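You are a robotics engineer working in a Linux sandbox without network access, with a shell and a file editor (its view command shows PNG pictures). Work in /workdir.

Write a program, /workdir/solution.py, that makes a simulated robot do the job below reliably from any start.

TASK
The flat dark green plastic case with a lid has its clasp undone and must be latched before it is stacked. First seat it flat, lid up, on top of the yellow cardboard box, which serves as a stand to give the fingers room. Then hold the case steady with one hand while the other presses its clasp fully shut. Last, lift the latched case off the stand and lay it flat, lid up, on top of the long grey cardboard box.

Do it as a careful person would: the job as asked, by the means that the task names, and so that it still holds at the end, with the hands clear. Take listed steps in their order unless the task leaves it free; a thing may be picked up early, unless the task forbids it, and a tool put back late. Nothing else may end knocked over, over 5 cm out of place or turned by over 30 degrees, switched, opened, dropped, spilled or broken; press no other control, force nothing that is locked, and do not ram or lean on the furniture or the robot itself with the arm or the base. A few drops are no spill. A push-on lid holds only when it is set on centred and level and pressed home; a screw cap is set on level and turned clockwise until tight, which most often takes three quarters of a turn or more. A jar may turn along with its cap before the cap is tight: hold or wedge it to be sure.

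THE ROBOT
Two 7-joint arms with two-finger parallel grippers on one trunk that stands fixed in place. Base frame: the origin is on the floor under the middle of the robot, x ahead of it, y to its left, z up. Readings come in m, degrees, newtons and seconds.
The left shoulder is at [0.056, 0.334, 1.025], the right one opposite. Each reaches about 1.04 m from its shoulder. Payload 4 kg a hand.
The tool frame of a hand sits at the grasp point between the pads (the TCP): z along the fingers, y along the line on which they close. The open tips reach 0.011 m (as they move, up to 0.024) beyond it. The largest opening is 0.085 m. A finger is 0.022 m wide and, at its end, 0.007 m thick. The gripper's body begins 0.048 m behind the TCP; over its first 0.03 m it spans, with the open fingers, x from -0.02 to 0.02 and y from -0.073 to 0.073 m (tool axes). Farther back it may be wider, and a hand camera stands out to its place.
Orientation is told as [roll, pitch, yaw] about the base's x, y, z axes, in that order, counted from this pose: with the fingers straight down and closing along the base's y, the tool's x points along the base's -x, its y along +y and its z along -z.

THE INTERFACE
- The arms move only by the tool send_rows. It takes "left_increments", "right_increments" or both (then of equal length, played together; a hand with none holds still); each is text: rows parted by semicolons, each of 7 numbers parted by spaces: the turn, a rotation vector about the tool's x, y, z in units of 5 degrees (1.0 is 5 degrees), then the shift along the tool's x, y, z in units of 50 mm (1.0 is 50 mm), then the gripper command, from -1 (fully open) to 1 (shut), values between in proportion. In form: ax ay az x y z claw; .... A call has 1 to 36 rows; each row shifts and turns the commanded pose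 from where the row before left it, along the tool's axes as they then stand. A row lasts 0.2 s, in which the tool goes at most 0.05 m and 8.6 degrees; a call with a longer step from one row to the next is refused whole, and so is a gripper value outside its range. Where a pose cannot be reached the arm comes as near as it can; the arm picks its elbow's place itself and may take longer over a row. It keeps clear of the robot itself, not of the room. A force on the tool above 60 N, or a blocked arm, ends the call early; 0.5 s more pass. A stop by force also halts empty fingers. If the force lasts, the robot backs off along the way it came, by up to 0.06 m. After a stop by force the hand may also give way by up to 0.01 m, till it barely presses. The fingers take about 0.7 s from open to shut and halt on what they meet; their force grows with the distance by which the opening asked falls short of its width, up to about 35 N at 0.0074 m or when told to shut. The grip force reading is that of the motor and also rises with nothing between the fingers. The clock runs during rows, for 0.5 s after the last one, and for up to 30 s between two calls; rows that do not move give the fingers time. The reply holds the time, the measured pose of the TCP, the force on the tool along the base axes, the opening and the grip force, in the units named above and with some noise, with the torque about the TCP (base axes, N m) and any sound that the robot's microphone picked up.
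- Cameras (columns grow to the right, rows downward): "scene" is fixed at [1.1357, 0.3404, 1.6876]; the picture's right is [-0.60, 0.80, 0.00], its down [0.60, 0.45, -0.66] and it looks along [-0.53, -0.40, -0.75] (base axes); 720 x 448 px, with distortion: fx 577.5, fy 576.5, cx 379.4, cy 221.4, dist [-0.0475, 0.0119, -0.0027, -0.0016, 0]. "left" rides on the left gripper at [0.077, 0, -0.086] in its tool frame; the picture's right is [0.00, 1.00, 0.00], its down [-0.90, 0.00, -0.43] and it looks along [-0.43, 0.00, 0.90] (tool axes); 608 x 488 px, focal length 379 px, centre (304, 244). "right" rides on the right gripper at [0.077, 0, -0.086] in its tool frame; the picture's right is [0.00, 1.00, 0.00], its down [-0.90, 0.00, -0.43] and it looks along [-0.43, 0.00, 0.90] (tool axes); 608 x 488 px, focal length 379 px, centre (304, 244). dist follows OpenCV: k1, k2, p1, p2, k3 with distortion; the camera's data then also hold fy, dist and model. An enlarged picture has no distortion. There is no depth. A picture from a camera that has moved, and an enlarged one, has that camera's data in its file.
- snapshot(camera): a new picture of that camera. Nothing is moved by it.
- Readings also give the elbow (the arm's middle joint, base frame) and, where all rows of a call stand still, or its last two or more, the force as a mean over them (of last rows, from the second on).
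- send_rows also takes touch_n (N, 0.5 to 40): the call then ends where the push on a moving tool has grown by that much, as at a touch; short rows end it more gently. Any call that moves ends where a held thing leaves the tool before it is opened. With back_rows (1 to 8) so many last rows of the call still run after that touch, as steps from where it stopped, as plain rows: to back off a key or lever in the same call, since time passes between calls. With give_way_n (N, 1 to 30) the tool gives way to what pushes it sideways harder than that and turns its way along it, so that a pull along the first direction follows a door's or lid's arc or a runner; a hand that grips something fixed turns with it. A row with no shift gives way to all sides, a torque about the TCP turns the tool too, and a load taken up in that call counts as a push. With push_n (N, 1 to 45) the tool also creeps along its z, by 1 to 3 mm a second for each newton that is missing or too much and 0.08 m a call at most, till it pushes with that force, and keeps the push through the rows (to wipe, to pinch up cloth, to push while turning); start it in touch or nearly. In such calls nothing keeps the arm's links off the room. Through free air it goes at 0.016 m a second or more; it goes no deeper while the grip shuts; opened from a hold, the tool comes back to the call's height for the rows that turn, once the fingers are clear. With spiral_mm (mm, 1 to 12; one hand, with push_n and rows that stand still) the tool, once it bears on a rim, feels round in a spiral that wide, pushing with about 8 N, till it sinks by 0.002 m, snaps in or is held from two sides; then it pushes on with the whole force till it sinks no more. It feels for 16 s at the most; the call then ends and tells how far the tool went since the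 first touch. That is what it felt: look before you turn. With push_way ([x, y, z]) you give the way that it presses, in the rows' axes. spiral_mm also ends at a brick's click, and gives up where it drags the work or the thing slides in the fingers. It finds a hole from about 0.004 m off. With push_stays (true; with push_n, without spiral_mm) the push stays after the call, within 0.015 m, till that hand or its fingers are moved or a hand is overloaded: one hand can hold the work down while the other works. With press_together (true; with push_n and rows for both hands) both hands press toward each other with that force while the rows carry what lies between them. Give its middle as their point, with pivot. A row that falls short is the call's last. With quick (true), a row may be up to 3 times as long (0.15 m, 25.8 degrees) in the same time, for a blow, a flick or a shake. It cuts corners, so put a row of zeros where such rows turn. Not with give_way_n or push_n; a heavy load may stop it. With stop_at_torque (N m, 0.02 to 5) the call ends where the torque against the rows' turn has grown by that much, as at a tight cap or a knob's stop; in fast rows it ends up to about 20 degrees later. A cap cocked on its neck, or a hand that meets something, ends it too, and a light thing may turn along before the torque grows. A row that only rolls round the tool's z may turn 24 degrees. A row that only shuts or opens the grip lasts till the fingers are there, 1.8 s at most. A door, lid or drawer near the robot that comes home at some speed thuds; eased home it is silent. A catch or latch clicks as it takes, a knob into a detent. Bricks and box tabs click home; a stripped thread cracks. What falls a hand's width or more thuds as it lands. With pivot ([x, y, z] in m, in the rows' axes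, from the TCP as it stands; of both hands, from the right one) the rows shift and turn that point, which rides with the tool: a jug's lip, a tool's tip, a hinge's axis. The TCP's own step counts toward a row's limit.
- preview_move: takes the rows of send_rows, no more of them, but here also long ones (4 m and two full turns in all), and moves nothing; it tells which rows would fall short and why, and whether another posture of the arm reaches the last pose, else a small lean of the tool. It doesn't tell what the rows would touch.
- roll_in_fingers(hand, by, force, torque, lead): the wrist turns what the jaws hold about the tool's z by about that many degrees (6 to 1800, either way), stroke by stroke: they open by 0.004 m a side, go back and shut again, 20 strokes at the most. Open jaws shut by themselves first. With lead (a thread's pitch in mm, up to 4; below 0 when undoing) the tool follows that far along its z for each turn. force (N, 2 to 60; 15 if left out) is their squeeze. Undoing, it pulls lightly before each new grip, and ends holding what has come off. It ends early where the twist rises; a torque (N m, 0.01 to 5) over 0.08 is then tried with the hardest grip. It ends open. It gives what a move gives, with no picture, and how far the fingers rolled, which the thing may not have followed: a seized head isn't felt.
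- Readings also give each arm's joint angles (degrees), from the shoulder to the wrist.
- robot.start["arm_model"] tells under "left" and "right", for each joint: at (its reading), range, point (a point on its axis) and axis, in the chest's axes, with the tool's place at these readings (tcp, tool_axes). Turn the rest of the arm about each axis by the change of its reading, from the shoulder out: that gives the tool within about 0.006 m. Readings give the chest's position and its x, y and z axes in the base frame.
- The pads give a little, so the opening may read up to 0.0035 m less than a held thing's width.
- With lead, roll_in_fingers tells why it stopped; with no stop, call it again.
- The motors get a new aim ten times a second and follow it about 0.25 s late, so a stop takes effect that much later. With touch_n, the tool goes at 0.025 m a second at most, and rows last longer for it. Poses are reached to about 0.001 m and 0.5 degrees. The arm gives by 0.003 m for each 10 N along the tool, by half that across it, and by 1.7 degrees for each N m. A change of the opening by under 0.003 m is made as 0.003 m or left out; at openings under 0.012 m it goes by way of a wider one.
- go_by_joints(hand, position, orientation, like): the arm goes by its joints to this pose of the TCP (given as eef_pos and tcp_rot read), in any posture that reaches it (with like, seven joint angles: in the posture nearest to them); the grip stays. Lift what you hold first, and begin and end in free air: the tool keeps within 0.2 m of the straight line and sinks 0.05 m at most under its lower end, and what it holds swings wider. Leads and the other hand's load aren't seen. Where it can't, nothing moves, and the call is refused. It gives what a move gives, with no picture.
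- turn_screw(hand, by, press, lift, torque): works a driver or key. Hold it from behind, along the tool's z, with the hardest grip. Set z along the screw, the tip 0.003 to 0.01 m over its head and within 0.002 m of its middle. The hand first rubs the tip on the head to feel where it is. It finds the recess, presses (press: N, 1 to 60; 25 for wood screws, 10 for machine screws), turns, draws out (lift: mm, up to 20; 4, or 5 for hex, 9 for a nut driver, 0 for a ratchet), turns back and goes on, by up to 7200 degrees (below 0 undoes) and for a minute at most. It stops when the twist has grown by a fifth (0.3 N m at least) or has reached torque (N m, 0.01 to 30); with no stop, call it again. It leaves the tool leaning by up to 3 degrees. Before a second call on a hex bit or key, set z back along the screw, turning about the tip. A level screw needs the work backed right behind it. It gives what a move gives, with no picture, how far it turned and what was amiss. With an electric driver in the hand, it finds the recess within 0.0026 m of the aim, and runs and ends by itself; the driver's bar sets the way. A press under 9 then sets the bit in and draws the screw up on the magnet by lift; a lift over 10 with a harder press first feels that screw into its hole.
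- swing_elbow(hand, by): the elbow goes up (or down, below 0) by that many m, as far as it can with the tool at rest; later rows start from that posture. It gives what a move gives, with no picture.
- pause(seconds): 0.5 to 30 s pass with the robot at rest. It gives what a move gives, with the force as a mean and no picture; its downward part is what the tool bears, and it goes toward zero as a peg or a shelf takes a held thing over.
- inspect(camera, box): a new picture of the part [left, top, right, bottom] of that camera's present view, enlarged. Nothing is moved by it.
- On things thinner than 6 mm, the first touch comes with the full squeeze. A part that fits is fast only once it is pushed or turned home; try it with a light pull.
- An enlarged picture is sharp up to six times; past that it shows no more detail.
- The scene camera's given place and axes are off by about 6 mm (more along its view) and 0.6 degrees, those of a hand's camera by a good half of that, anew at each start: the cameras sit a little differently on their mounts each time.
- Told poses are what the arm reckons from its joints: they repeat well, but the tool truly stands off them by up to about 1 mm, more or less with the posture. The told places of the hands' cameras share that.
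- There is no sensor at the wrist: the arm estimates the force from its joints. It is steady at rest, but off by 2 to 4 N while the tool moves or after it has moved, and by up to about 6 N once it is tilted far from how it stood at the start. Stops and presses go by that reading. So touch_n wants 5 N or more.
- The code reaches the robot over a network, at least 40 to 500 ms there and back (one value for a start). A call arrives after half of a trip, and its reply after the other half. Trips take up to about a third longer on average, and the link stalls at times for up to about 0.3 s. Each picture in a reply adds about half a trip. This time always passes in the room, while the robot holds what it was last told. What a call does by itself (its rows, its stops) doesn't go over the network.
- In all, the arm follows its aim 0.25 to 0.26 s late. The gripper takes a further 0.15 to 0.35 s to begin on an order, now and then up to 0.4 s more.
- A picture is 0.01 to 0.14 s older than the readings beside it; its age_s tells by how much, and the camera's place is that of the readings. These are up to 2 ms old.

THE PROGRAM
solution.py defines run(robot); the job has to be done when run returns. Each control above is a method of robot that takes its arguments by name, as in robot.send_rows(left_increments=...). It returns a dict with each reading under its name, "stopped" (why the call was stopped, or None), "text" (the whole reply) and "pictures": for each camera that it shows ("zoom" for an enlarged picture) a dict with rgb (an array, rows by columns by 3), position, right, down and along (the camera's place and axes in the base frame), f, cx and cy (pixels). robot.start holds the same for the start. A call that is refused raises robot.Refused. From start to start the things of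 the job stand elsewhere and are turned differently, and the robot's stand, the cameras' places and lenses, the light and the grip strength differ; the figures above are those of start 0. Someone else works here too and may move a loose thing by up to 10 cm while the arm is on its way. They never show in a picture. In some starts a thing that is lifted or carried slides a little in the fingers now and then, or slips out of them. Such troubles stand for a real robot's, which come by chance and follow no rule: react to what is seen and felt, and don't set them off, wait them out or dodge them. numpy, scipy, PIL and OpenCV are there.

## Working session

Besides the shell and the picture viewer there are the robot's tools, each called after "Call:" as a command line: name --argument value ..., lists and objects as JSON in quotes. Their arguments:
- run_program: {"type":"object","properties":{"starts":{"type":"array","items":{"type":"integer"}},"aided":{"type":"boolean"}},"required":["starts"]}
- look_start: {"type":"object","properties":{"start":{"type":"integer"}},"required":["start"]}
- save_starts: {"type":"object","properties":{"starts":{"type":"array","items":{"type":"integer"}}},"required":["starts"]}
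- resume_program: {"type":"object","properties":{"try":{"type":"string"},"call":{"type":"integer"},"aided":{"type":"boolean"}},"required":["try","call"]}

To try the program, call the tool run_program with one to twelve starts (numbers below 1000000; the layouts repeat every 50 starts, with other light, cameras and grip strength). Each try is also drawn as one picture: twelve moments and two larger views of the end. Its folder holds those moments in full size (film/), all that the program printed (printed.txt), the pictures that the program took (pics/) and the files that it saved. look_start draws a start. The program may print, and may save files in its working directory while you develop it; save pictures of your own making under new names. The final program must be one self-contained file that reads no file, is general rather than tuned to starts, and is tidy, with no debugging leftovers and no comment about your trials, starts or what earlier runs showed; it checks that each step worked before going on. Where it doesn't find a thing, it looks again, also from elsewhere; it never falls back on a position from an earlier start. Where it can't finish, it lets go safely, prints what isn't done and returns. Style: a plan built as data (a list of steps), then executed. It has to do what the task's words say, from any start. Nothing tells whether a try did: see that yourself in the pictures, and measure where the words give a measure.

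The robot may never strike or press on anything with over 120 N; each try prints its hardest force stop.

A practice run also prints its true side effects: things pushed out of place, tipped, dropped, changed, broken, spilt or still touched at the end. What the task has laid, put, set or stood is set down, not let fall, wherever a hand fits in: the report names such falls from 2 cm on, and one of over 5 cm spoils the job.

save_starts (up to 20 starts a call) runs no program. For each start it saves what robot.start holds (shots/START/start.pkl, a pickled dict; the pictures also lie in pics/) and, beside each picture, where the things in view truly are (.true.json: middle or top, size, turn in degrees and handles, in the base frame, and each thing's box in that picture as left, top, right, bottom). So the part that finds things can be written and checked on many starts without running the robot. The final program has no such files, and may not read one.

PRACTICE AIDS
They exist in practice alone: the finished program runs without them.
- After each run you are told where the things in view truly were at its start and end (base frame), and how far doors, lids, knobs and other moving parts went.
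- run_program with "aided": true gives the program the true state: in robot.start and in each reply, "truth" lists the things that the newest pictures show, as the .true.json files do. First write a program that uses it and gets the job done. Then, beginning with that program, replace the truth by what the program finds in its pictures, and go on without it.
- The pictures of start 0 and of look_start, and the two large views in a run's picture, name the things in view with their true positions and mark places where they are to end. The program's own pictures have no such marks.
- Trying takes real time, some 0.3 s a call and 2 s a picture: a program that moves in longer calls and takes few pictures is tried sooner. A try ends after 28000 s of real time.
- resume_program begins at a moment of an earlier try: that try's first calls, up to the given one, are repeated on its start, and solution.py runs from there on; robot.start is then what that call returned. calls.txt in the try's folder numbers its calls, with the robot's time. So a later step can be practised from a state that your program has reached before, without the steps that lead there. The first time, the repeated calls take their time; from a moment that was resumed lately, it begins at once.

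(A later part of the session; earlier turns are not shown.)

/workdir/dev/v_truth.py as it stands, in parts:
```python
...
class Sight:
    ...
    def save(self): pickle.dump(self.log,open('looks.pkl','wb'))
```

Call:
run_program --starts '[40,41,42,43,44,45,46,47,48,49]'

```text
start 40: the program ran to its end; ended at 168 s after 94 calls; force stops 0; side effects: none; picture: runs/044_start40/film.png
truly, at the start (base frame, m): green parts case middle [0.769, 0.215, 0.93], turned -90.0 degrees; chipboard screw box middle [0.698, 0.035, 0.89], turned -21.0 degrees; green case clasp middle [0.705, 0.215, 0.949], turned to 70.0 degrees (shut 0.0, open 80.0); wire wool box middle [0.757, -0.355, 0.891], turned 131.0 degrees; coach bolt box middle [0.73, 0.235, 0.887], turned -90.0 degrees; green case lid middle [0.77, 0.215, 0.95], turned to -0.0 degrees (shut 0.0, open 170.0)
truly, at the end (base frame, m): green parts case middle [0.75, -0.361, 0.937], turned -145.0 degrees; chipboard screw box middle [0.698, 0.035, 0.89], turned -21.0 degrees; green case clasp middle [0.718, -0.316, 0.947], turned to -0.0 degrees (shut 0.0, open 80.0); wire wool box middle [0.757, -0.355, 0.891], turned 131.0 degrees; green case lid middle [0.751, -0.362, 0.957], turned to -0.0 degrees (shut 0.0, open 170.0); spent battery tub middle [0.81, -0.69, 0.895], turned -90.0 degrees; cross screwdriver middle [0.925, -0.33, 0.875], turned 98.0 degrees; sanding block middle [0.965, -0.525, 0.875], turned -114.0 degrees; hammer middle [0.948, -0.04, 0.876], turned -93.0 degrees
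truly, parts that move: green case clasp turns from 0 (shut) to 80 (open) degrees: 70 at the start, -0 to 70 on the way, -0 at the end; green case lid turns from 0 (shut) to 170 (open) degrees: -0 at the start, -0 to -0 on the way, -0 at the end; bracket bolt turns from 0 (shut) to 200 (open) degrees: 0 at the start, 0 to 0 on the way, 0 at the end; started nail slides from 0 (shut) to 24 (open) mm: 0 at the start, 0 to 0 on the way, 0 at the end; left workbench drawer slides from 0 (shut) to 544 (open) mm: 0 at the start, 0 to 0 on the way, 0 at the end; ultrasonic bath power button slides from 0 (shut) to 2 (open) mm: -0 at the start, -0 to -0 on the way, -0 at the end; ultrasonic bath timer knob turns from 0 (shut) to 270 (open) degrees: 0 at the start, 0 to 0 on the way, 0 at the end; started screw turns from 0 (shut) to 1656 (open) degrees: 0 at the start, 0 to 0 on the way, 0 at the end
Done: the latched case lies on the grey box.

start 41: the program ran to its end; ended at 154 s after 93 calls; force stops 0; side effects: none; picture: runs/044_start41/film.png
truly, at the start (base frame, m): green parts case middle [0.719, 0.215, 0.93], turned -90.0 degrees; chipboard screw box middle [0.662, 0.006, 0.89], turned 160.0 degrees; green case clasp middle [0.655, 0.215, 0.949], turned to 70.0 degrees (shut 0.0, open 80.0); wire wool box middle [0.7, -0.321, 0.891], turned 96.0 degrees; green case lid middle [0.72, 0.215, 0.95], turned to -0.0 degrees (shut 0.0, open 170.0); coach bolt box middle [0.68, 0.235, 0.887], turned -90.0 degrees
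truly, at the end (base frame, m): green parts case middle [0.691, -0.307, 0.937], turned 150.0 degrees; chipboard screw box middle [0.662, 0.006, 0.89], turned 160.0 degrees; green case clasp middle [0.719, -0.26, 0.947], turned to -0.0 degrees (shut 0.0, open 80.0); wire wool box middle [0.7, -0.321, 0.891], turned 96.0 degrees; green case lid middle [0.691, -0.308, 0.957], turned to -0.0 degrees (shut 0.0, open 170.0); cross screwdriver middle [0.875, -0.33, 0.875], turned 98.0 degrees; hammer middle [0.898, -0.04, 0.876], turned -93.0 degrees
truly, parts that move: green case clasp turns from 0 (shut) to 80 (open) degrees: 70 at the start, -0 to 70 on the way, -0 at the end; green case lid turns from 0 (shut) to 170 (open) degrees: -0 at the start, -0 to -0 on the way, -0 at the end; bracket bolt turns from 0 (shut) to 200 (open) degrees: 0 at the start, 0 to 0 on the way, 0 at the end; left workbench drawer slides from 0 (shut) to 544 (open) mm: 0 at the start, 0 to 0 on the way, 0 at the end; started nail slides from 0 (shut) to 24 (open) mm: 0 at the start, 0 to 0 on the way, 0 at the end; started screw turns from 0 (shut) to 1656 (open) degrees: 0 at the start, 0 to 0 on the way, 0 at the end; right workbench drawer slides from 0 (shut) to 544 (open) mm: 0 at the start, 0 to 0 on the way, 0 at the end
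Done: the latched case lies on the grey box.

start 42: the program ran to its end; ended at 192 s after 94 calls; force stops 0; side effects: none; picture: runs/044_start42/film.png
truly, at the start (base frame, m): green parts case middle [0.669, 0.215, 0.93], turned -90.0 degrees; chipboard screw box middle [0.68, -0.163, 0.89], turned 179.0 degrees; green case clasp middle [0.605, 0.215, 0.949], turned to 70.0 degrees (shut 0.0, open 80.0); wire wool box middle [0.646, -0.4, 0.891], turned -100.0 degrees; vice screw bar middle [0.46, 0.75, 0.906], turned to 0.0 degrees (shut 0.0, open 200.0); vice jaw middle [0.535, 0.75, 0.93], slid to 0.0 (shut 0.0, open 0.08)
truly, at the end (base frame, m): green parts case middle [0.645, -0.396, 0.937], turned -153.0 degrees; chipboard screw box middle [0.68, -0.163, 0.89], turned 179.0 degrees; green case clasp middle [0.619, -0.347, 0.947], turned to -0.0 degrees (shut 0.0, open 80.0); wire wool box middle [0.646, -0.4, 0.891], turned -100.0 degrees; green case lid middle [0.645, -0.397, 0.957], turned to -0.0 degrees (shut 0.0, open 170.0); spent battery tub middle [0.71, -0.69, 0.895], turned -90.0 degrees; cross screwdriver middle [0.825, -0.33, 0.875], turned 98.0 degrees; sanding block middle [0.865, -0.525, 0.875], turned -114.0 degrees; hammer middle [0.848, -0.04, 0.876], turned -93.0 degrees
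truly, parts that move: green case clasp turns from 0 (shut) to 80 (open) degrees: 70 at the start, -0 to 70 on the way, -0 at the end; vice screw bar turns from 0 (shut) to 200 (open) degrees: 0 at the start, 0 to 0 on the way, 0 at the end; vice jaw slides from 0 (shut) to 80 (open) mm: 0 at the start, 0 to 0 on the way, 0 at the end; green case lid turns from 0 (shut) to 170 (open) degrees: -0 at the start, -0 to -0 on the way, -0 at the end; bracket bolt turns from 0 (shut) to 200 (open) degrees: 0 at the start, 0 to 0 on the way, 0 at the end; started nail slides from 0 (shut) to 24 (open) mm: 0 at the start, 0 to 0 on the way, 0 at the end; left workbench drawer slides from 0 (shut) to 544 (open) mm: 0 at the start, 0 to 0 on the way, 0 at the end; ultrasonic bath power button slides from 0 (shut) to 2 (open) mm: -0 at the start, -0 to -0 on the way, -0 at the end
Done: the latched case lies on the grey box.

start 43: the program ran to its end; ended at 192 s after 96 calls; force stops 0; side effects: none; picture: runs/044_start43/film.png
truly, at the start (base frame, m): green parts case middle [0.669, 0.165, 0.93], turned -90.0 degrees; chipboard screw box middle [0.669, -0.155, 0.89], turned -27.0 degrees; green case clasp middle [0.605, 0.165, 0.949], turned to 70.0 degrees (shut 0.0, open 80.0); wire wool box middle [0.61, -0.53, 0.891], turned -123.0 degrees; green case lid middle [0.67, 0.165, 0.95], turned to -0.0 degrees (shut 0.0, open 170.0); coach bolt box middle [0.63, 0.185, 0.887], turned -90.0 degrees
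truly, at the end (base frame, m): green parts case middle [0.61, -0.507, 0.937], turned 122.0 degrees; chipboard screw box middle [0.669, -0.155, 0.89], turned -27.0 degrees; green case clasp middle [0.656, -0.478, 0.947], turned to -0.0 degrees (shut 0.0, open 80.0); wire wool box middle [0.61, -0.53, 0.891], turned -123.0 degrees; green case lid middle [0.608, -0.508, 0.957], turned to -0.0 degrees (shut 0.0, open 170.0); cross screwdriver middle [0.825, -0.38, 0.875], turned 98.0 degrees; hammer middle [0.848, -0.09, 0.876], turned -93.0 degrees; spent battery tub middle [0.71, -0.74, 0.895], turned -90.0 degrees; sanding block middle [0.865, -0.575, 0.875], turned -114.0 degrees
truly, parts that move: green case clasp turns from 0 (shut) to 80 (open) degrees: 70 at the start, -0 to 70 on the way, -0 at the end; green case lid turns from 0 (shut) to 170 (open) degrees: -0 at the start, -0 to -0 on the way, -0 at the end; started screw turns from 0 (shut) to 1656 (open) degrees: 0 at the start, 0 to 0 on the way, 0 at the end; bracket bolt turns from 0 (shut) to 200 (open) degrees: 0 at the start, 0 to 0 on the way, 0 at the end; started nail slides from 0 (shut) to 24 (open) mm: 0 at the start, 0 to 0 on the way, 0 at the end; left workbench drawer slides from 0 (shut) to 544 (open) mm: 0 at the start, 0 to 0 on the way, 0 at the end; ultrasonic bath power button slides from 0 (shut) to 2 (open) mm: -0 at the start, -0 to -0 on the way, -0 at the end; ultrasonic bath timer knob turns from 0 (shut) to 270 (open) degrees: 0 at the start, 0 to 0 on the way, 0 at the end
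Done: the latched case lies on the grey box.

start 44: the program ran to its end; ended at 170 s after 90 calls; force stops 0; side effects: none; picture: runs/044_start44/film.png
truly, at the start (base frame, m): green parts case middle [0.719, 0.265, 0.93], turned -90.0 degrees; chipboard screw box middle [0.735, 0.055, 0.89], turned -108.0 degrees; green case clasp middle [0.655, 0.265, 0.949], turned to 70.0 degrees (shut 0.0, open 80.0); wire wool box middle [0.702, -0.347, 0.891], turned 20.0 degrees; green case lid middle [0.72, 0.265, 0.95], turned to -0.0 degrees (shut 0.0, open 170.0); coach bolt box middle [0.68, 0.285, 0.887], turned -90.0 degrees
truly, at the end (base frame, m): green parts case middle [0.704, -0.355, 0.937], turned -123.0 degrees; chipboard screw box middle [0.735, 0.055, 0.89], turned -108.0 degrees; green case clasp middle [0.658, -0.325, 0.947], turned to -0.0 degrees (shut 0.0, open 80.0); wire wool box middle [0.702, -0.347, 0.891], turned 20.0 degrees; green case lid middle [0.705, -0.355, 0.957], turned to -0.0 degrees (shut 0.0, open 170.0); spent battery tub middle [0.76, -0.64, 0.895], turned -90.0 degrees; sanding block middle [0.915, -0.475, 0.875], turned -114.0 degrees; cross screwdriver middle [0.875, -0.28, 0.875], turned 98.0 degrees; paint brush middle [0.94, -0.65, 0.868], turned 13.0 degrees; hammer middle [0.898, 0.01, 0.876], turned -93.0 degrees
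truly, parts that move: green case clasp turns from 0 (shut) to 80 (open) degrees: 70 at the start, -0 to 70 on the way, -0 at the end; green case lid turns from 0 (shut) to 170 (open) degrees: -0 at the start, -0 to -0 on the way, -0 at the end; bracket bolt turns from 0 (shut) to 200 (open) degrees: 0 at the start, 0 to 0 on the way, 0 at the end; started nail slides from 0 (shut) to 24 (open) mm: 0 at the start, 0 to 0 on the way, 0 at the end; left workbench drawer slides from 0 (shut) to 544 (open) mm: 0 at the start, 0 to 0 on the way, 0 at the end; started screw turns from 0 (shut) to 1656 (open) degrees: 0 at the start, 0 to 0 on the way, 0 at the end; ultrasonic bath power button slides from 0 (shut) to 2 (open) mm: -0 at the start, -0 to -0 on the way, -0 at the end; right workbench drawer slides from 0 (shut) to 544 (open) mm: 0 at the start, 0 to 0 on the way, 0 at the end
Done: the latched case lies on the grey box.

start 45: the program ran to its end; ended at 159 s after 94 calls; force stops 0; side effects: none; picture: runs/044_start45/film.png
truly, at the start (base frame, m): green parts case middle [0.719, 0.165, 0.93], turned -90.0 degrees; chipboard screw box middle [0.709, -0.001, 0.89], turned -17.0 degrees; green case clasp middle [0.655, 0.165, 0.949], turned to 70.0 degrees (shut 0.0, open 80.0); wire wool box middle [0.671, -0.487, 0.891], turned -12.0 degrees; green case lid middle [0.72, 0.165, 0.95], turned to -0.0 degrees (shut 0.0, open 170.0)
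truly, at the end (base frame, m): green parts case middle [0.668, -0.495, 0.937], turned -115.0 degrees; chipboard screw box middle [0.709, -0.001, 0.89], turned -17.0 degrees; green case clasp middle [0.618, -0.471, 0.947], turned to -0.0 degrees (shut 0.0, open 80.0); wire wool box middle [0.671, -0.487, 0.891], turned -12.0 degrees; green case lid middle [0.669, -0.495, 0.957], turned to -0.0 degrees (shut 0.0, open 170.0); spent battery tub middle [0.76, -0.74, 0.895], turned -90.0 degrees; sanding block middle [0.915, -0.575, 0.875], turned -114.0 degrees; cross screwdriver middle [0.875, -0.38, 0.875], turned 98.0 degrees; paint brush middle [0.94, -0.75, 0.868], turned 13.0 degrees
truly, parts that move: green case clasp turns from 0 (shut) to 80 (open) degrees: 70 at the start, -0 to 70 on the way, -0 at the end; green case lid turns from 0 (shut) to 170 (open) degrees: -0 at the start, -0 to -0 on the way, -0 at the end; bracket bolt turns from 0 (shut) to 200 (open) degrees: 0 at the start, 0 to 0 on the way, 0 at the end; started nail slides from 0 (shut) to 24 (open) mm: 0 at the start, 0 to 0 on the way, 0 at the end; left workbench drawer slides from 0 (shut) to 544 (open) mm: 0 at the start, 0 to 0 on the way, 0 at the end; ultrasonic bath power button slides from 0 (shut) to 2 (open) mm: -0 at the start, -0 to -0 on the way, -0 at the end; ultrasonic bath timer knob turns from 0 (shut) to 270 (open) degrees: 0 at the start, 0 to 0 on the way, 0 at the end; started screw turns from 0 (shut) to 1656 (open) degrees: 0 at the start, 0 to 0 on the way, 0 at the end
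Done: the latched case lies on the grey box.

start 46: the program ran to its end; ended at 195 s after 94 calls; force stops 0; side effects: none; picture: runs/044_start46/film.png
truly, at the start (base frame, m): green parts case middle [0.719, 0.265, 0.93], turned -90.0 degrees; chipboard screw box middle [0.701, 0.072, 0.89], turned 49.0 degrees; green case clasp middle [0.655, 0.265, 0.949], turned to 70.0 degrees (shut 0.0, open 80.0); wire wool box middle [0.71, -0.439, 0.891], turned -1.0 degrees; green case lid middle [0.72, 0.265, 0.95], turned to -0.0 degrees (shut 0.0, open 170.0); coach bolt box middle [0.68, 0.285, 0.887], turned -90.0 degrees
truly, at the end (base frame, m): green parts case middle [0.71, -0.444, 0.937], turned -132.0 degrees; chipboard screw box middle [0.701, 0.072, 0.89], turned 49.0 degrees; green case clasp middle [0.669, -0.407, 0.947], turned to -0.0 degrees (shut 0.0, open 80.0); wire wool box middle [0.71, -0.439, 0.891], turned -1.0 degrees; green case lid middle [0.711, -0.445, 0.957], turned to -0.0 degrees (shut 0.0, open 170.0); spent battery tub middle [0.76, -0.64, 0.895], turned -90.0 degrees; sanding block middle [0.915, -0.475, 0.875], turned -114.0 degrees; paint brush middle [0.94, -0.65, 0.868], turned 13.0 degrees; cross screwdriver middle [0.875, -0.28, 0.875], turned 98.0 degrees
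truly, parts that move: green case clasp turns from 0 (shut) to 80 (open) degrees: 70 at the start, -0 to 70 on the way, -0 at the end; green case lid turns from 0 (shut) to 170 (open) degrees: -0 at the start, -0 to -0 on the way, -0 at the end; bracket bolt turns from 0 (shut) to 200 (open) degrees: 0 at the start, 0 to 0 on the way, 0 at the end; started nail slides from 0 (shut) to 24 (open) mm: 0 at the start, 0 to 0 on the way, 0 at the end; left workbench drawer slides from 0 (shut) to 544 (open) mm: 0 at the start, 0 to 0 on the way, 0 at the end; ultrasonic bath power button slides from 0 (shut) to 2 (open) mm: -0 at the start, -0 to -0 on the way, -0 at the end; ultrasonic bath timer knob turns from 0 (shut) to 270 (open) degrees: 0 at the start, 0 to 0 on the way, 0 at the end; started screw turns from 0 (shut) to 1656 (open) degrees: 0 at the start, 0 to 0 on the way, 0 at the end
Done: the latched case lies on the grey box.

start 47: the program ran to its end; ended at 177 s after 96 calls; force stops 0; side effects: none; picture: runs/044_start47/film.png
truly, at the start (base frame, m): green parts case middle [0.719, 0.265, 0.93], turned -90.0 degrees; chipboard screw box middle [0.639, -0.067, 0.89], turned -69.0 degrees; green case clasp middle [0.655, 0.265, 0.949], turned to 70.0 degrees (shut 0.0, open 80.0); wire wool box middle [0.619, -0.312, 0.891], turned -87.0 degrees; green case lid middle [0.72, 0.265, 0.95], turned to -0.0 degrees (shut 0.0, open 170.0); coach bolt box middle [0.68, 0.285, 0.887], turned -90.0 degrees; big nut middle [0.65, 0.58, 0.864], turned -50.0 degrees
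truly, at the end (base frame, m): green parts case middle [0.61, -0.304, 0.937], turned -170.0 degrees; chipboard screw box middle [0.639, -0.067, 0.89], turned -69.0 degrees; green case clasp middle [0.601, -0.25, 0.947], turned to -0.0 degrees (shut 0.0, open 80.0); wire wool box middle [0.619, -0.312, 0.891], turned -87.0 degrees; green case lid middle [0.61, -0.305, 0.957], turned to -0.0 degrees (shut 0.0, open 170.0); cross screwdriver middle [0.875, -0.28, 0.875], turned 98.0 degrees
truly, parts that move: green case clasp turns from 0 (shut) to 80 (open) degrees: 70 at the start, -0 to 70 on the way, -0 at the end; green case lid turns from 0 (shut) to 170 (open) degrees: -0 at the start, -0 to -0 on the way, -0 at the end; bracket bolt turns from 0 (shut) to 200 (open) degrees: 0 at the start, 0 to 0 on the way, 0 at the end; started nail slides from 0 (shut) to 24 (open) mm: 0 at the start, 0 to 0 on the way, 0 at the end; left workbench drawer slides from 0 (shut) to 544 (open) mm: 0 at the start, 0 to 0 on the way, 0 at the end; started screw turns from 0 (shut) to 1656 (open) degrees: 0 at the start, 0 to 0 on the way, 0 at the end; right workbench drawer slides from 0 (shut) to 544 (open) mm: 0 at the start, 0 to 0 on the way, 0 at the end
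Done: the latched case lies on the grey box.

start 48: the program ran to its end; ended at 171 s after 93 calls; force stops 0; side effects: none; picture: runs/044_start48/film.png
truly, at the start (base frame, m): green parts case middle [0.719, 0.165, 0.93], turned -90.0 degrees; chipboard screw box middle [0.634, -0.099, 0.89], turned -168.0 degrees; green case clasp middle [0.655, 0.165, 0.949], turned to 70.0 degrees (shut 0.0, open 80.0); wire wool box middle [0.669, -0.358, 0.891], turned 12.0 degrees; green case lid middle [0.72, 0.165, 0.95], turned to -0.0 degrees (shut 0.0, open 170.0); coach bolt box middle [0.68, 0.185, 0.887], turned -90.0 degrees
truly, at the end (base frame, m): green parts case middle [0.668, -0.364, 0.937], turned -125.0 degrees; chipboard screw box middle [0.634, -0.099, 0.89], turned -168.0 degrees; green case clasp middle [0.623, -0.333, 0.947], turned to -0.0 degrees (shut 0.0, open 80.0); wire wool box middle [0.669, -0.358, 0.891], turned 12.0 degrees; green case lid middle [0.669, -0.365, 0.957], turned to -0.0 degrees (shut 0.0, open 170.0); spent battery tub middle [0.76, -0.74, 0.895], turned -90.0 degrees; cross screwdriver middle [0.875, -0.38, 0.875], turned 98.0 degrees; sanding block middle [0.915, -0.575, 0.875], turned -114.0 degrees; paint brush middle [0.94, -0.75, 0.868], turned 13.0 degrees
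truly, parts that move: green case clasp turns from 0 (shut) to 80 (open) degrees: 70 at the start, -0 to 70 on the way, -0 at the end; green case lid turns from 0 (shut) to 170 (open) degrees: -0 at the start, -0 to -0 on the way, -0 at the end; vice jaw slides from 0 (shut) to 80 (open) mm: 0 at the start, 0 to 0 on the way, 0 at the end; bracket bolt turns from 0 (shut) to 200 (open) degrees: 0 at the start, 0 to 0 on the way, 0 at the end; left workbench drawer slides from 0 (shut) to 544 (open) mm: 0 at the start, 0 to 0 on the way, 0 at the end; started nail slides from 0 (shut) to 24 (open) mm: 0 at the start, 0 to 0 on the way, 0 at the end; started screw turns from 0 (shut) to 1656 (open) degrees: 0 at the start, 0 to 0 on the way, 0 at the end; right workbench drawer slides from 0 (shut) to 544 (open) mm: 0 at the start, 0 to 0 on the way, 0 at the end
Done: the latched case lies on the grey box.

start 49: the program ran to its end; ended at 179 s after 92 calls; force stops 0; side effects: none; picture: runs/044_start49/film.png
truly, at the start (base frame, m): green parts case middle [0.769, 0.215, 0.93], turned -90.0 degrees; chipboard screw box middle [0.717, -0.051, 0.89], turned 162.0 degrees; green case clasp middle [0.705, 0.215, 0.949], turned to 70.0 degrees (shut 0.0, open 80.0); wire wool box middle [0.71, -0.269, 0.891], turned -134.0 degrees; coach bolt box middle [0.73, 0.235, 0.887], turned -90.0 degrees; green case lid middle [0.77, 0.215, 0.95], turned to -0.0 degrees (shut 0.0, open 170.0)
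truly, at the end (base frame, m): green parts case middle [0.716, -0.274, 0.937], turned -58.0 degrees; chipboard screw box middle [0.717, -0.051, 0.89], turned 162.0 degrees; green case clasp middle [0.67, -0.303, 0.947], turned to -0.0 degrees (shut 0.0, open 80.0); wire wool box middle [0.71, -0.269, 0.891], turned -134.0 degrees; green case lid middle [0.717, -0.273, 0.957], turned to -0.0 degrees (shut 0.0, open 170.0); cross screwdriver middle [0.925, -0.33, 0.875], turned 98.0 degrees; spent battery tub middle [0.81, -0.69, 0.895], turned -90.0 degrees; sanding block middle [0.965, -0.525, 0.875], turned -114.0 degrees; hammer middle [0.948, -0.04, 0.876], turned -93.0 degrees; steel parts dish middle [1.05, -0.3, 0.881], turned -90.0 degrees
truly, parts that move: green case clasp turns from 0 (shut) to 80 (open) degrees: 70 at the start, -0 to 70 on the way, -0 at the end; green case lid turns from 0 (shut) to 170 (open) degrees: -0 at the start, -0 to -0 on the way, -0 at the end; bracket bolt turns from 0 (shut) to 200 (open) degrees: 0 at the start, 0 to 0 on the way, 0 at the end; started nail slides from 0 (shut) to 24 (open) mm: 0 at the start, 0 to 0 on the way, 0 at the end; left workbench drawer slides from 0 (shut) to 544 (open) mm: 0 at the start, 0 to 0 on the way, 0 at the end; started screw turns from 0 (shut) to 1656 (open) degrees: 0 at the start, 0 to 0 on the way, 0 at the end; ultrasonic bath power button slides from 0 (shut) to 2 (open) mm: -0 at the start, -0 to -0 on the way, -0 at the end; right workbench drawer slides from 0 (shut) to 544 (open) mm: 0 at the start, 0 to 0 on the way, 0 at the end
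Done: the latched case lies on the grey box.
```

View /workdir/runs/044_start43/film.png

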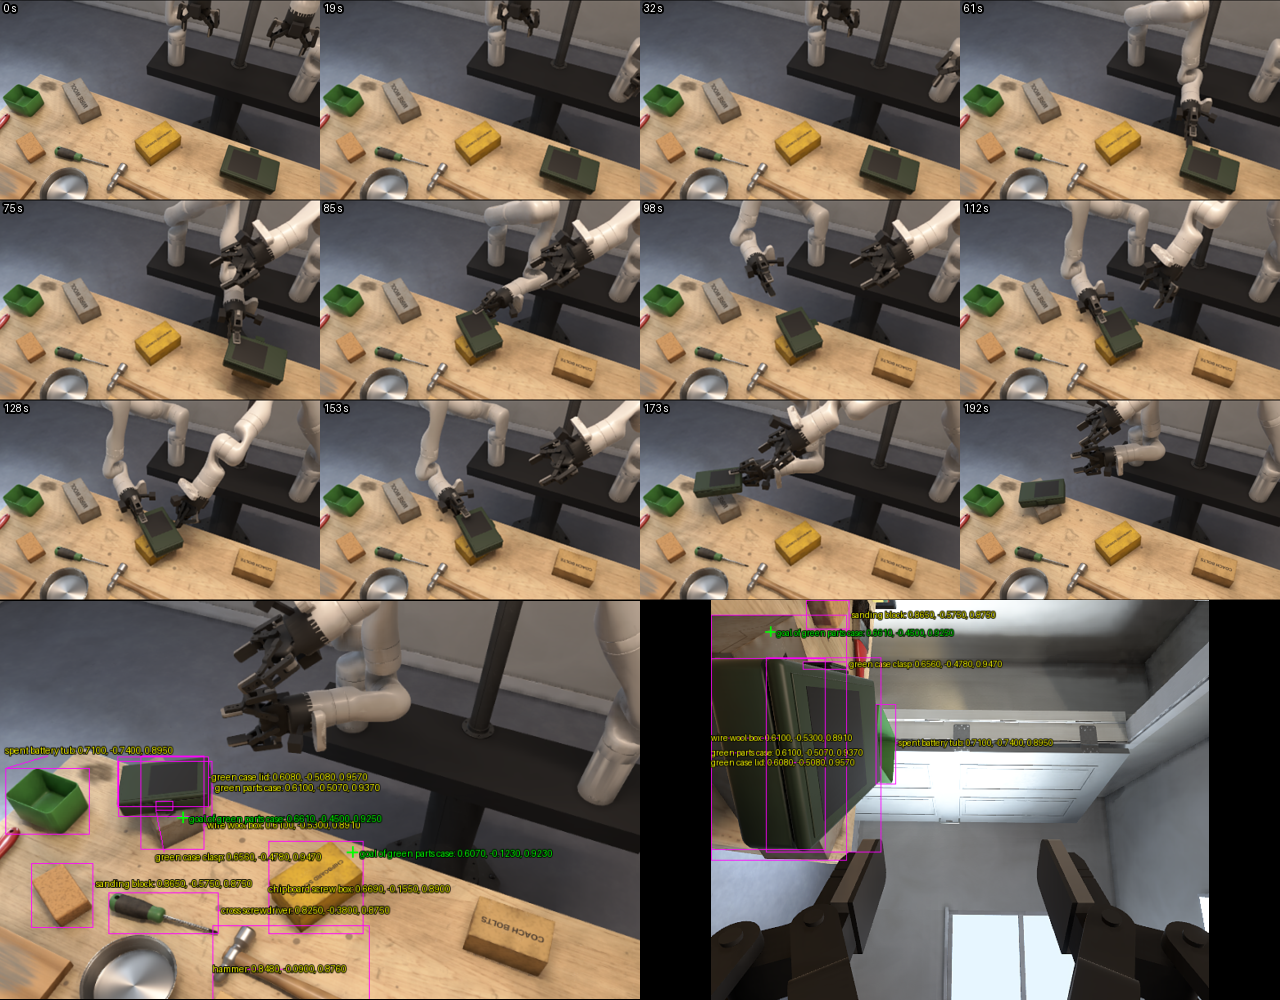

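```bash
cd /workdir && python - <<'EOF'
from PIL import Image, ImageDraw
import glob
rows=[]
for s in range(40,50):
    im=Image.open(f'runs/044_start{s}/film.png').convert('RGB')
    cells=[im.crop((320*(k%4),200*(k//4),320*(k%4)+320,200*(k//4)+200)) for k in (4,5,6,7,8,11)]
    r=Image.new('RGB',(320*6,200))
    for i,c in enumerate(cells): r.paste(c,(320*i,0))
    ImageDraw.Draw(r).text((4,185),f'start {s}',fill=(255,255,0)); rows.append(r)
out=Image.new('RGB',(320*6,2000))
for i,r in enumerate(rows): out.paste(r,(0,200*i))
out.save('dev/final_sheet.png')
EOF
md5sum solution.py runs/044_start49/solution.py
```

```text
41b3d816ad8bdaa55ce509af1837679e  solution.py
41b3d816ad8bdaa55ce509af1837679e  runs/044_start49/solution.py
```

View /workdir/dev/final_sheet.png

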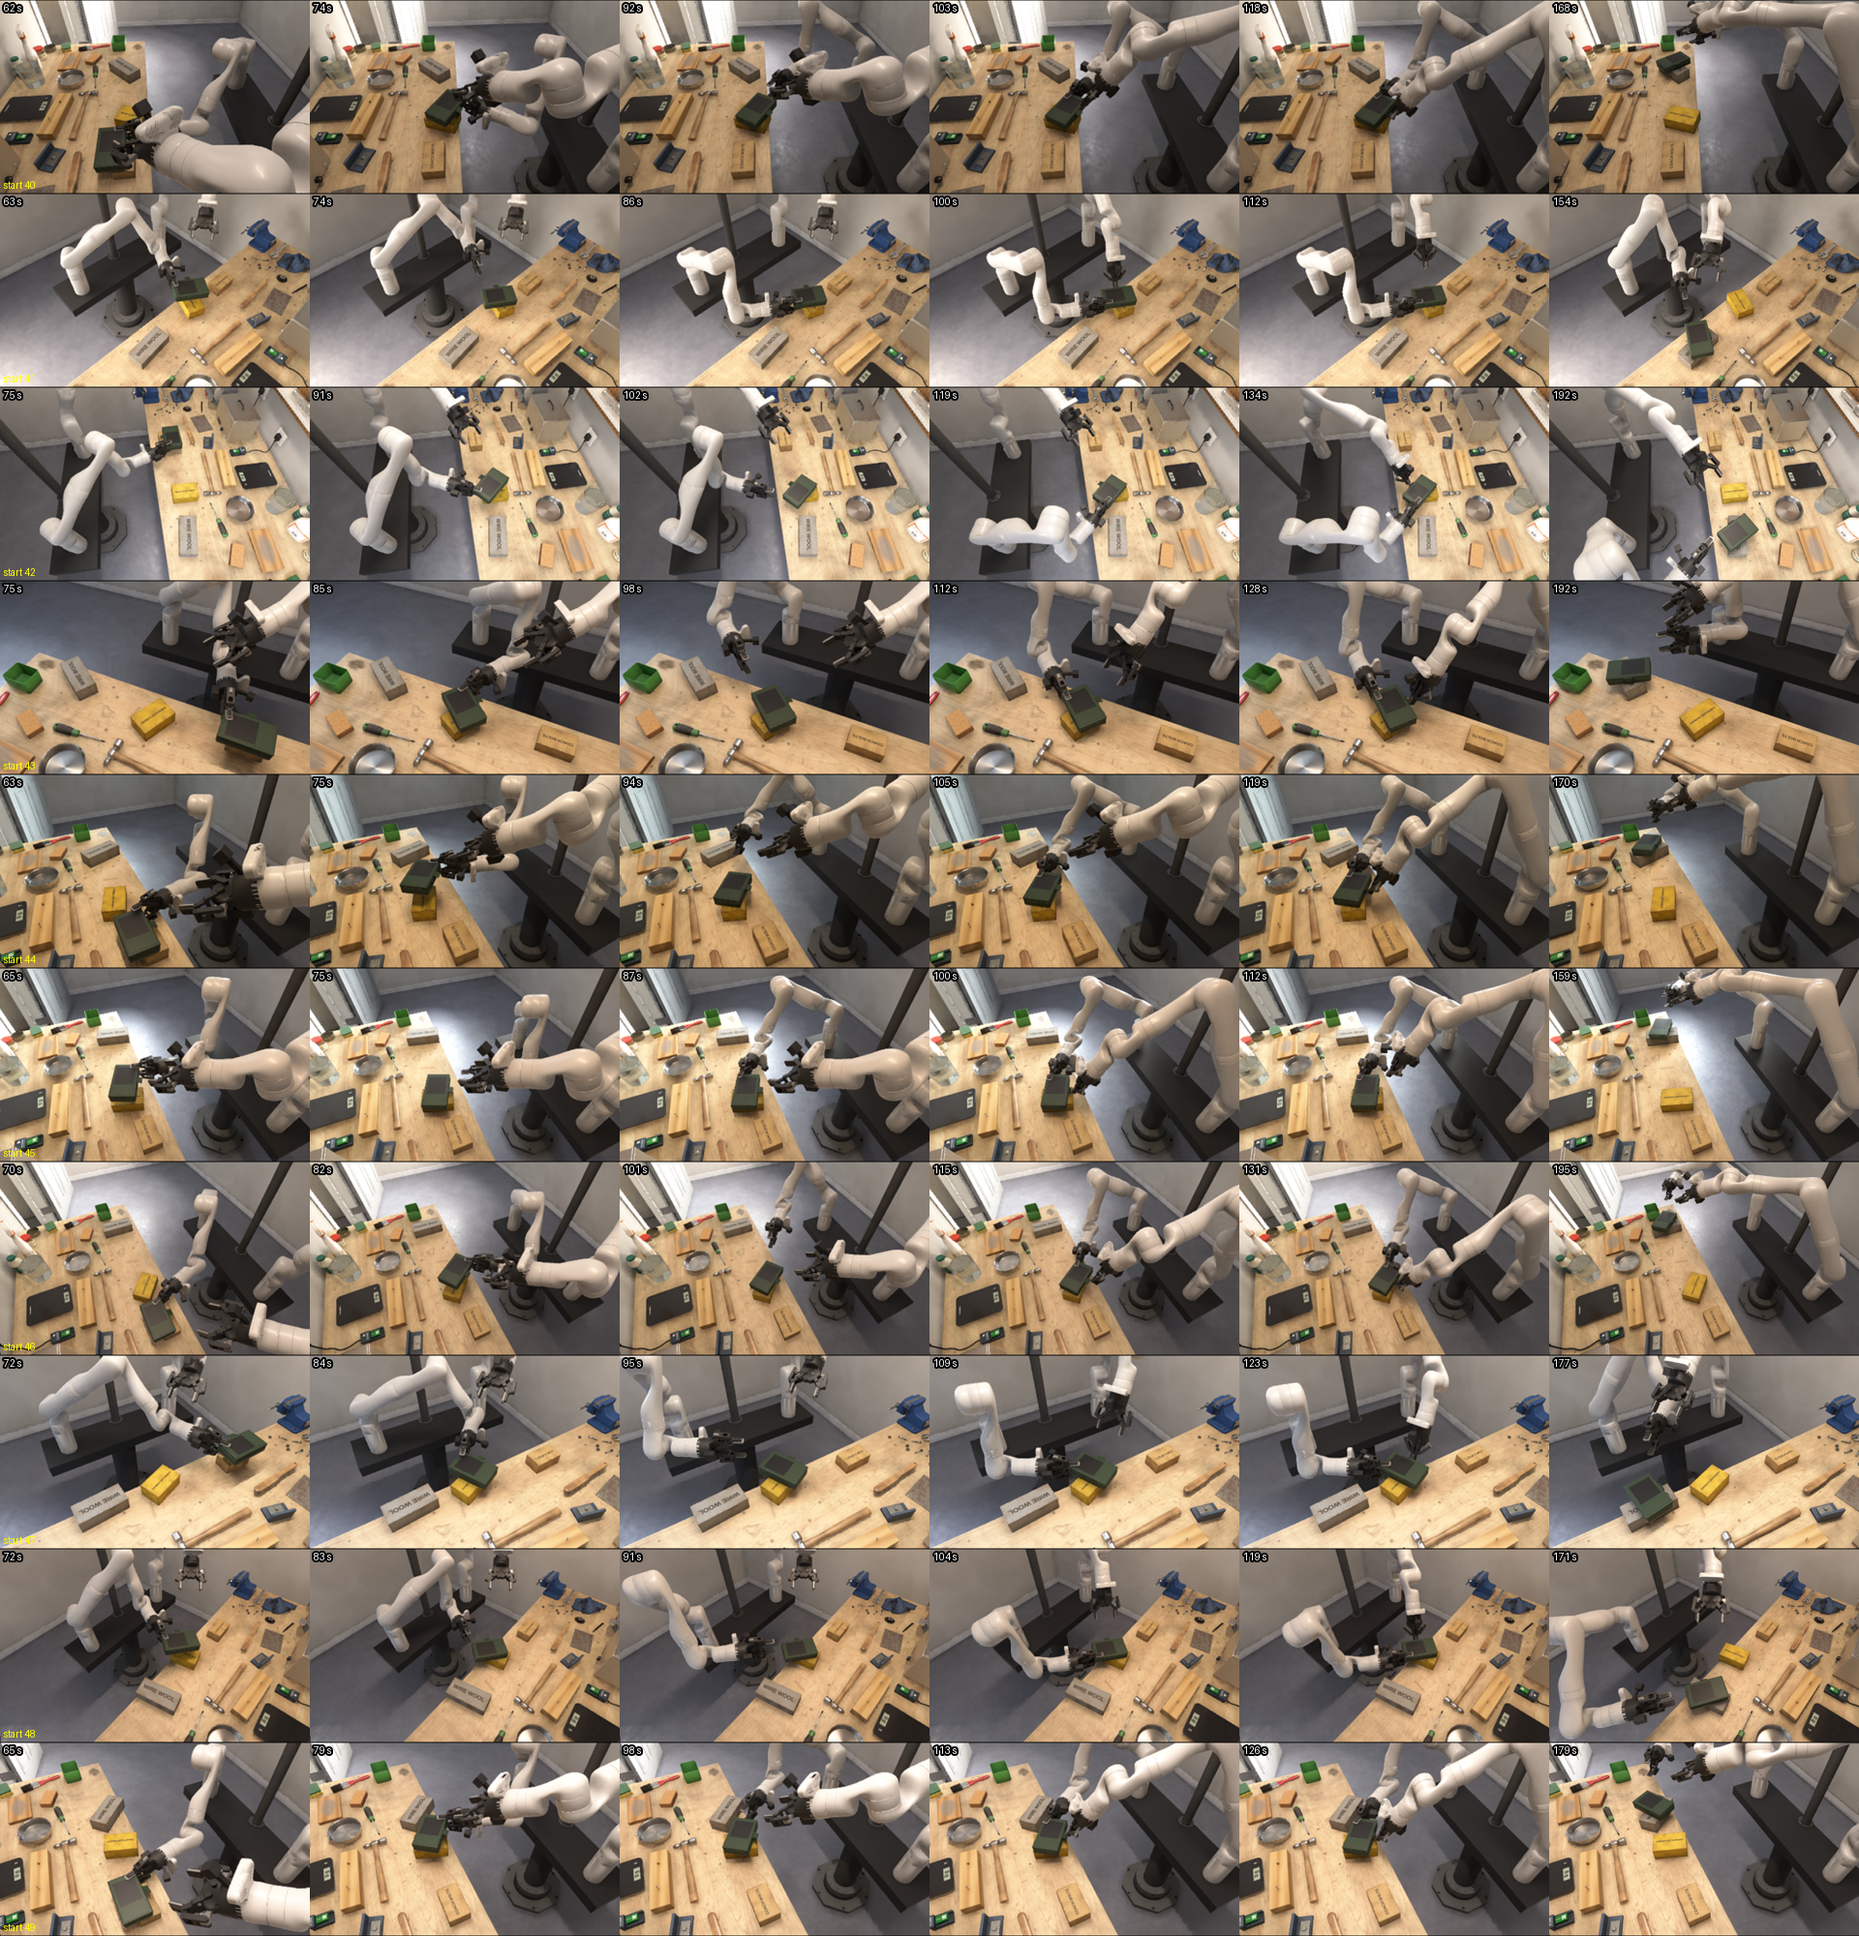

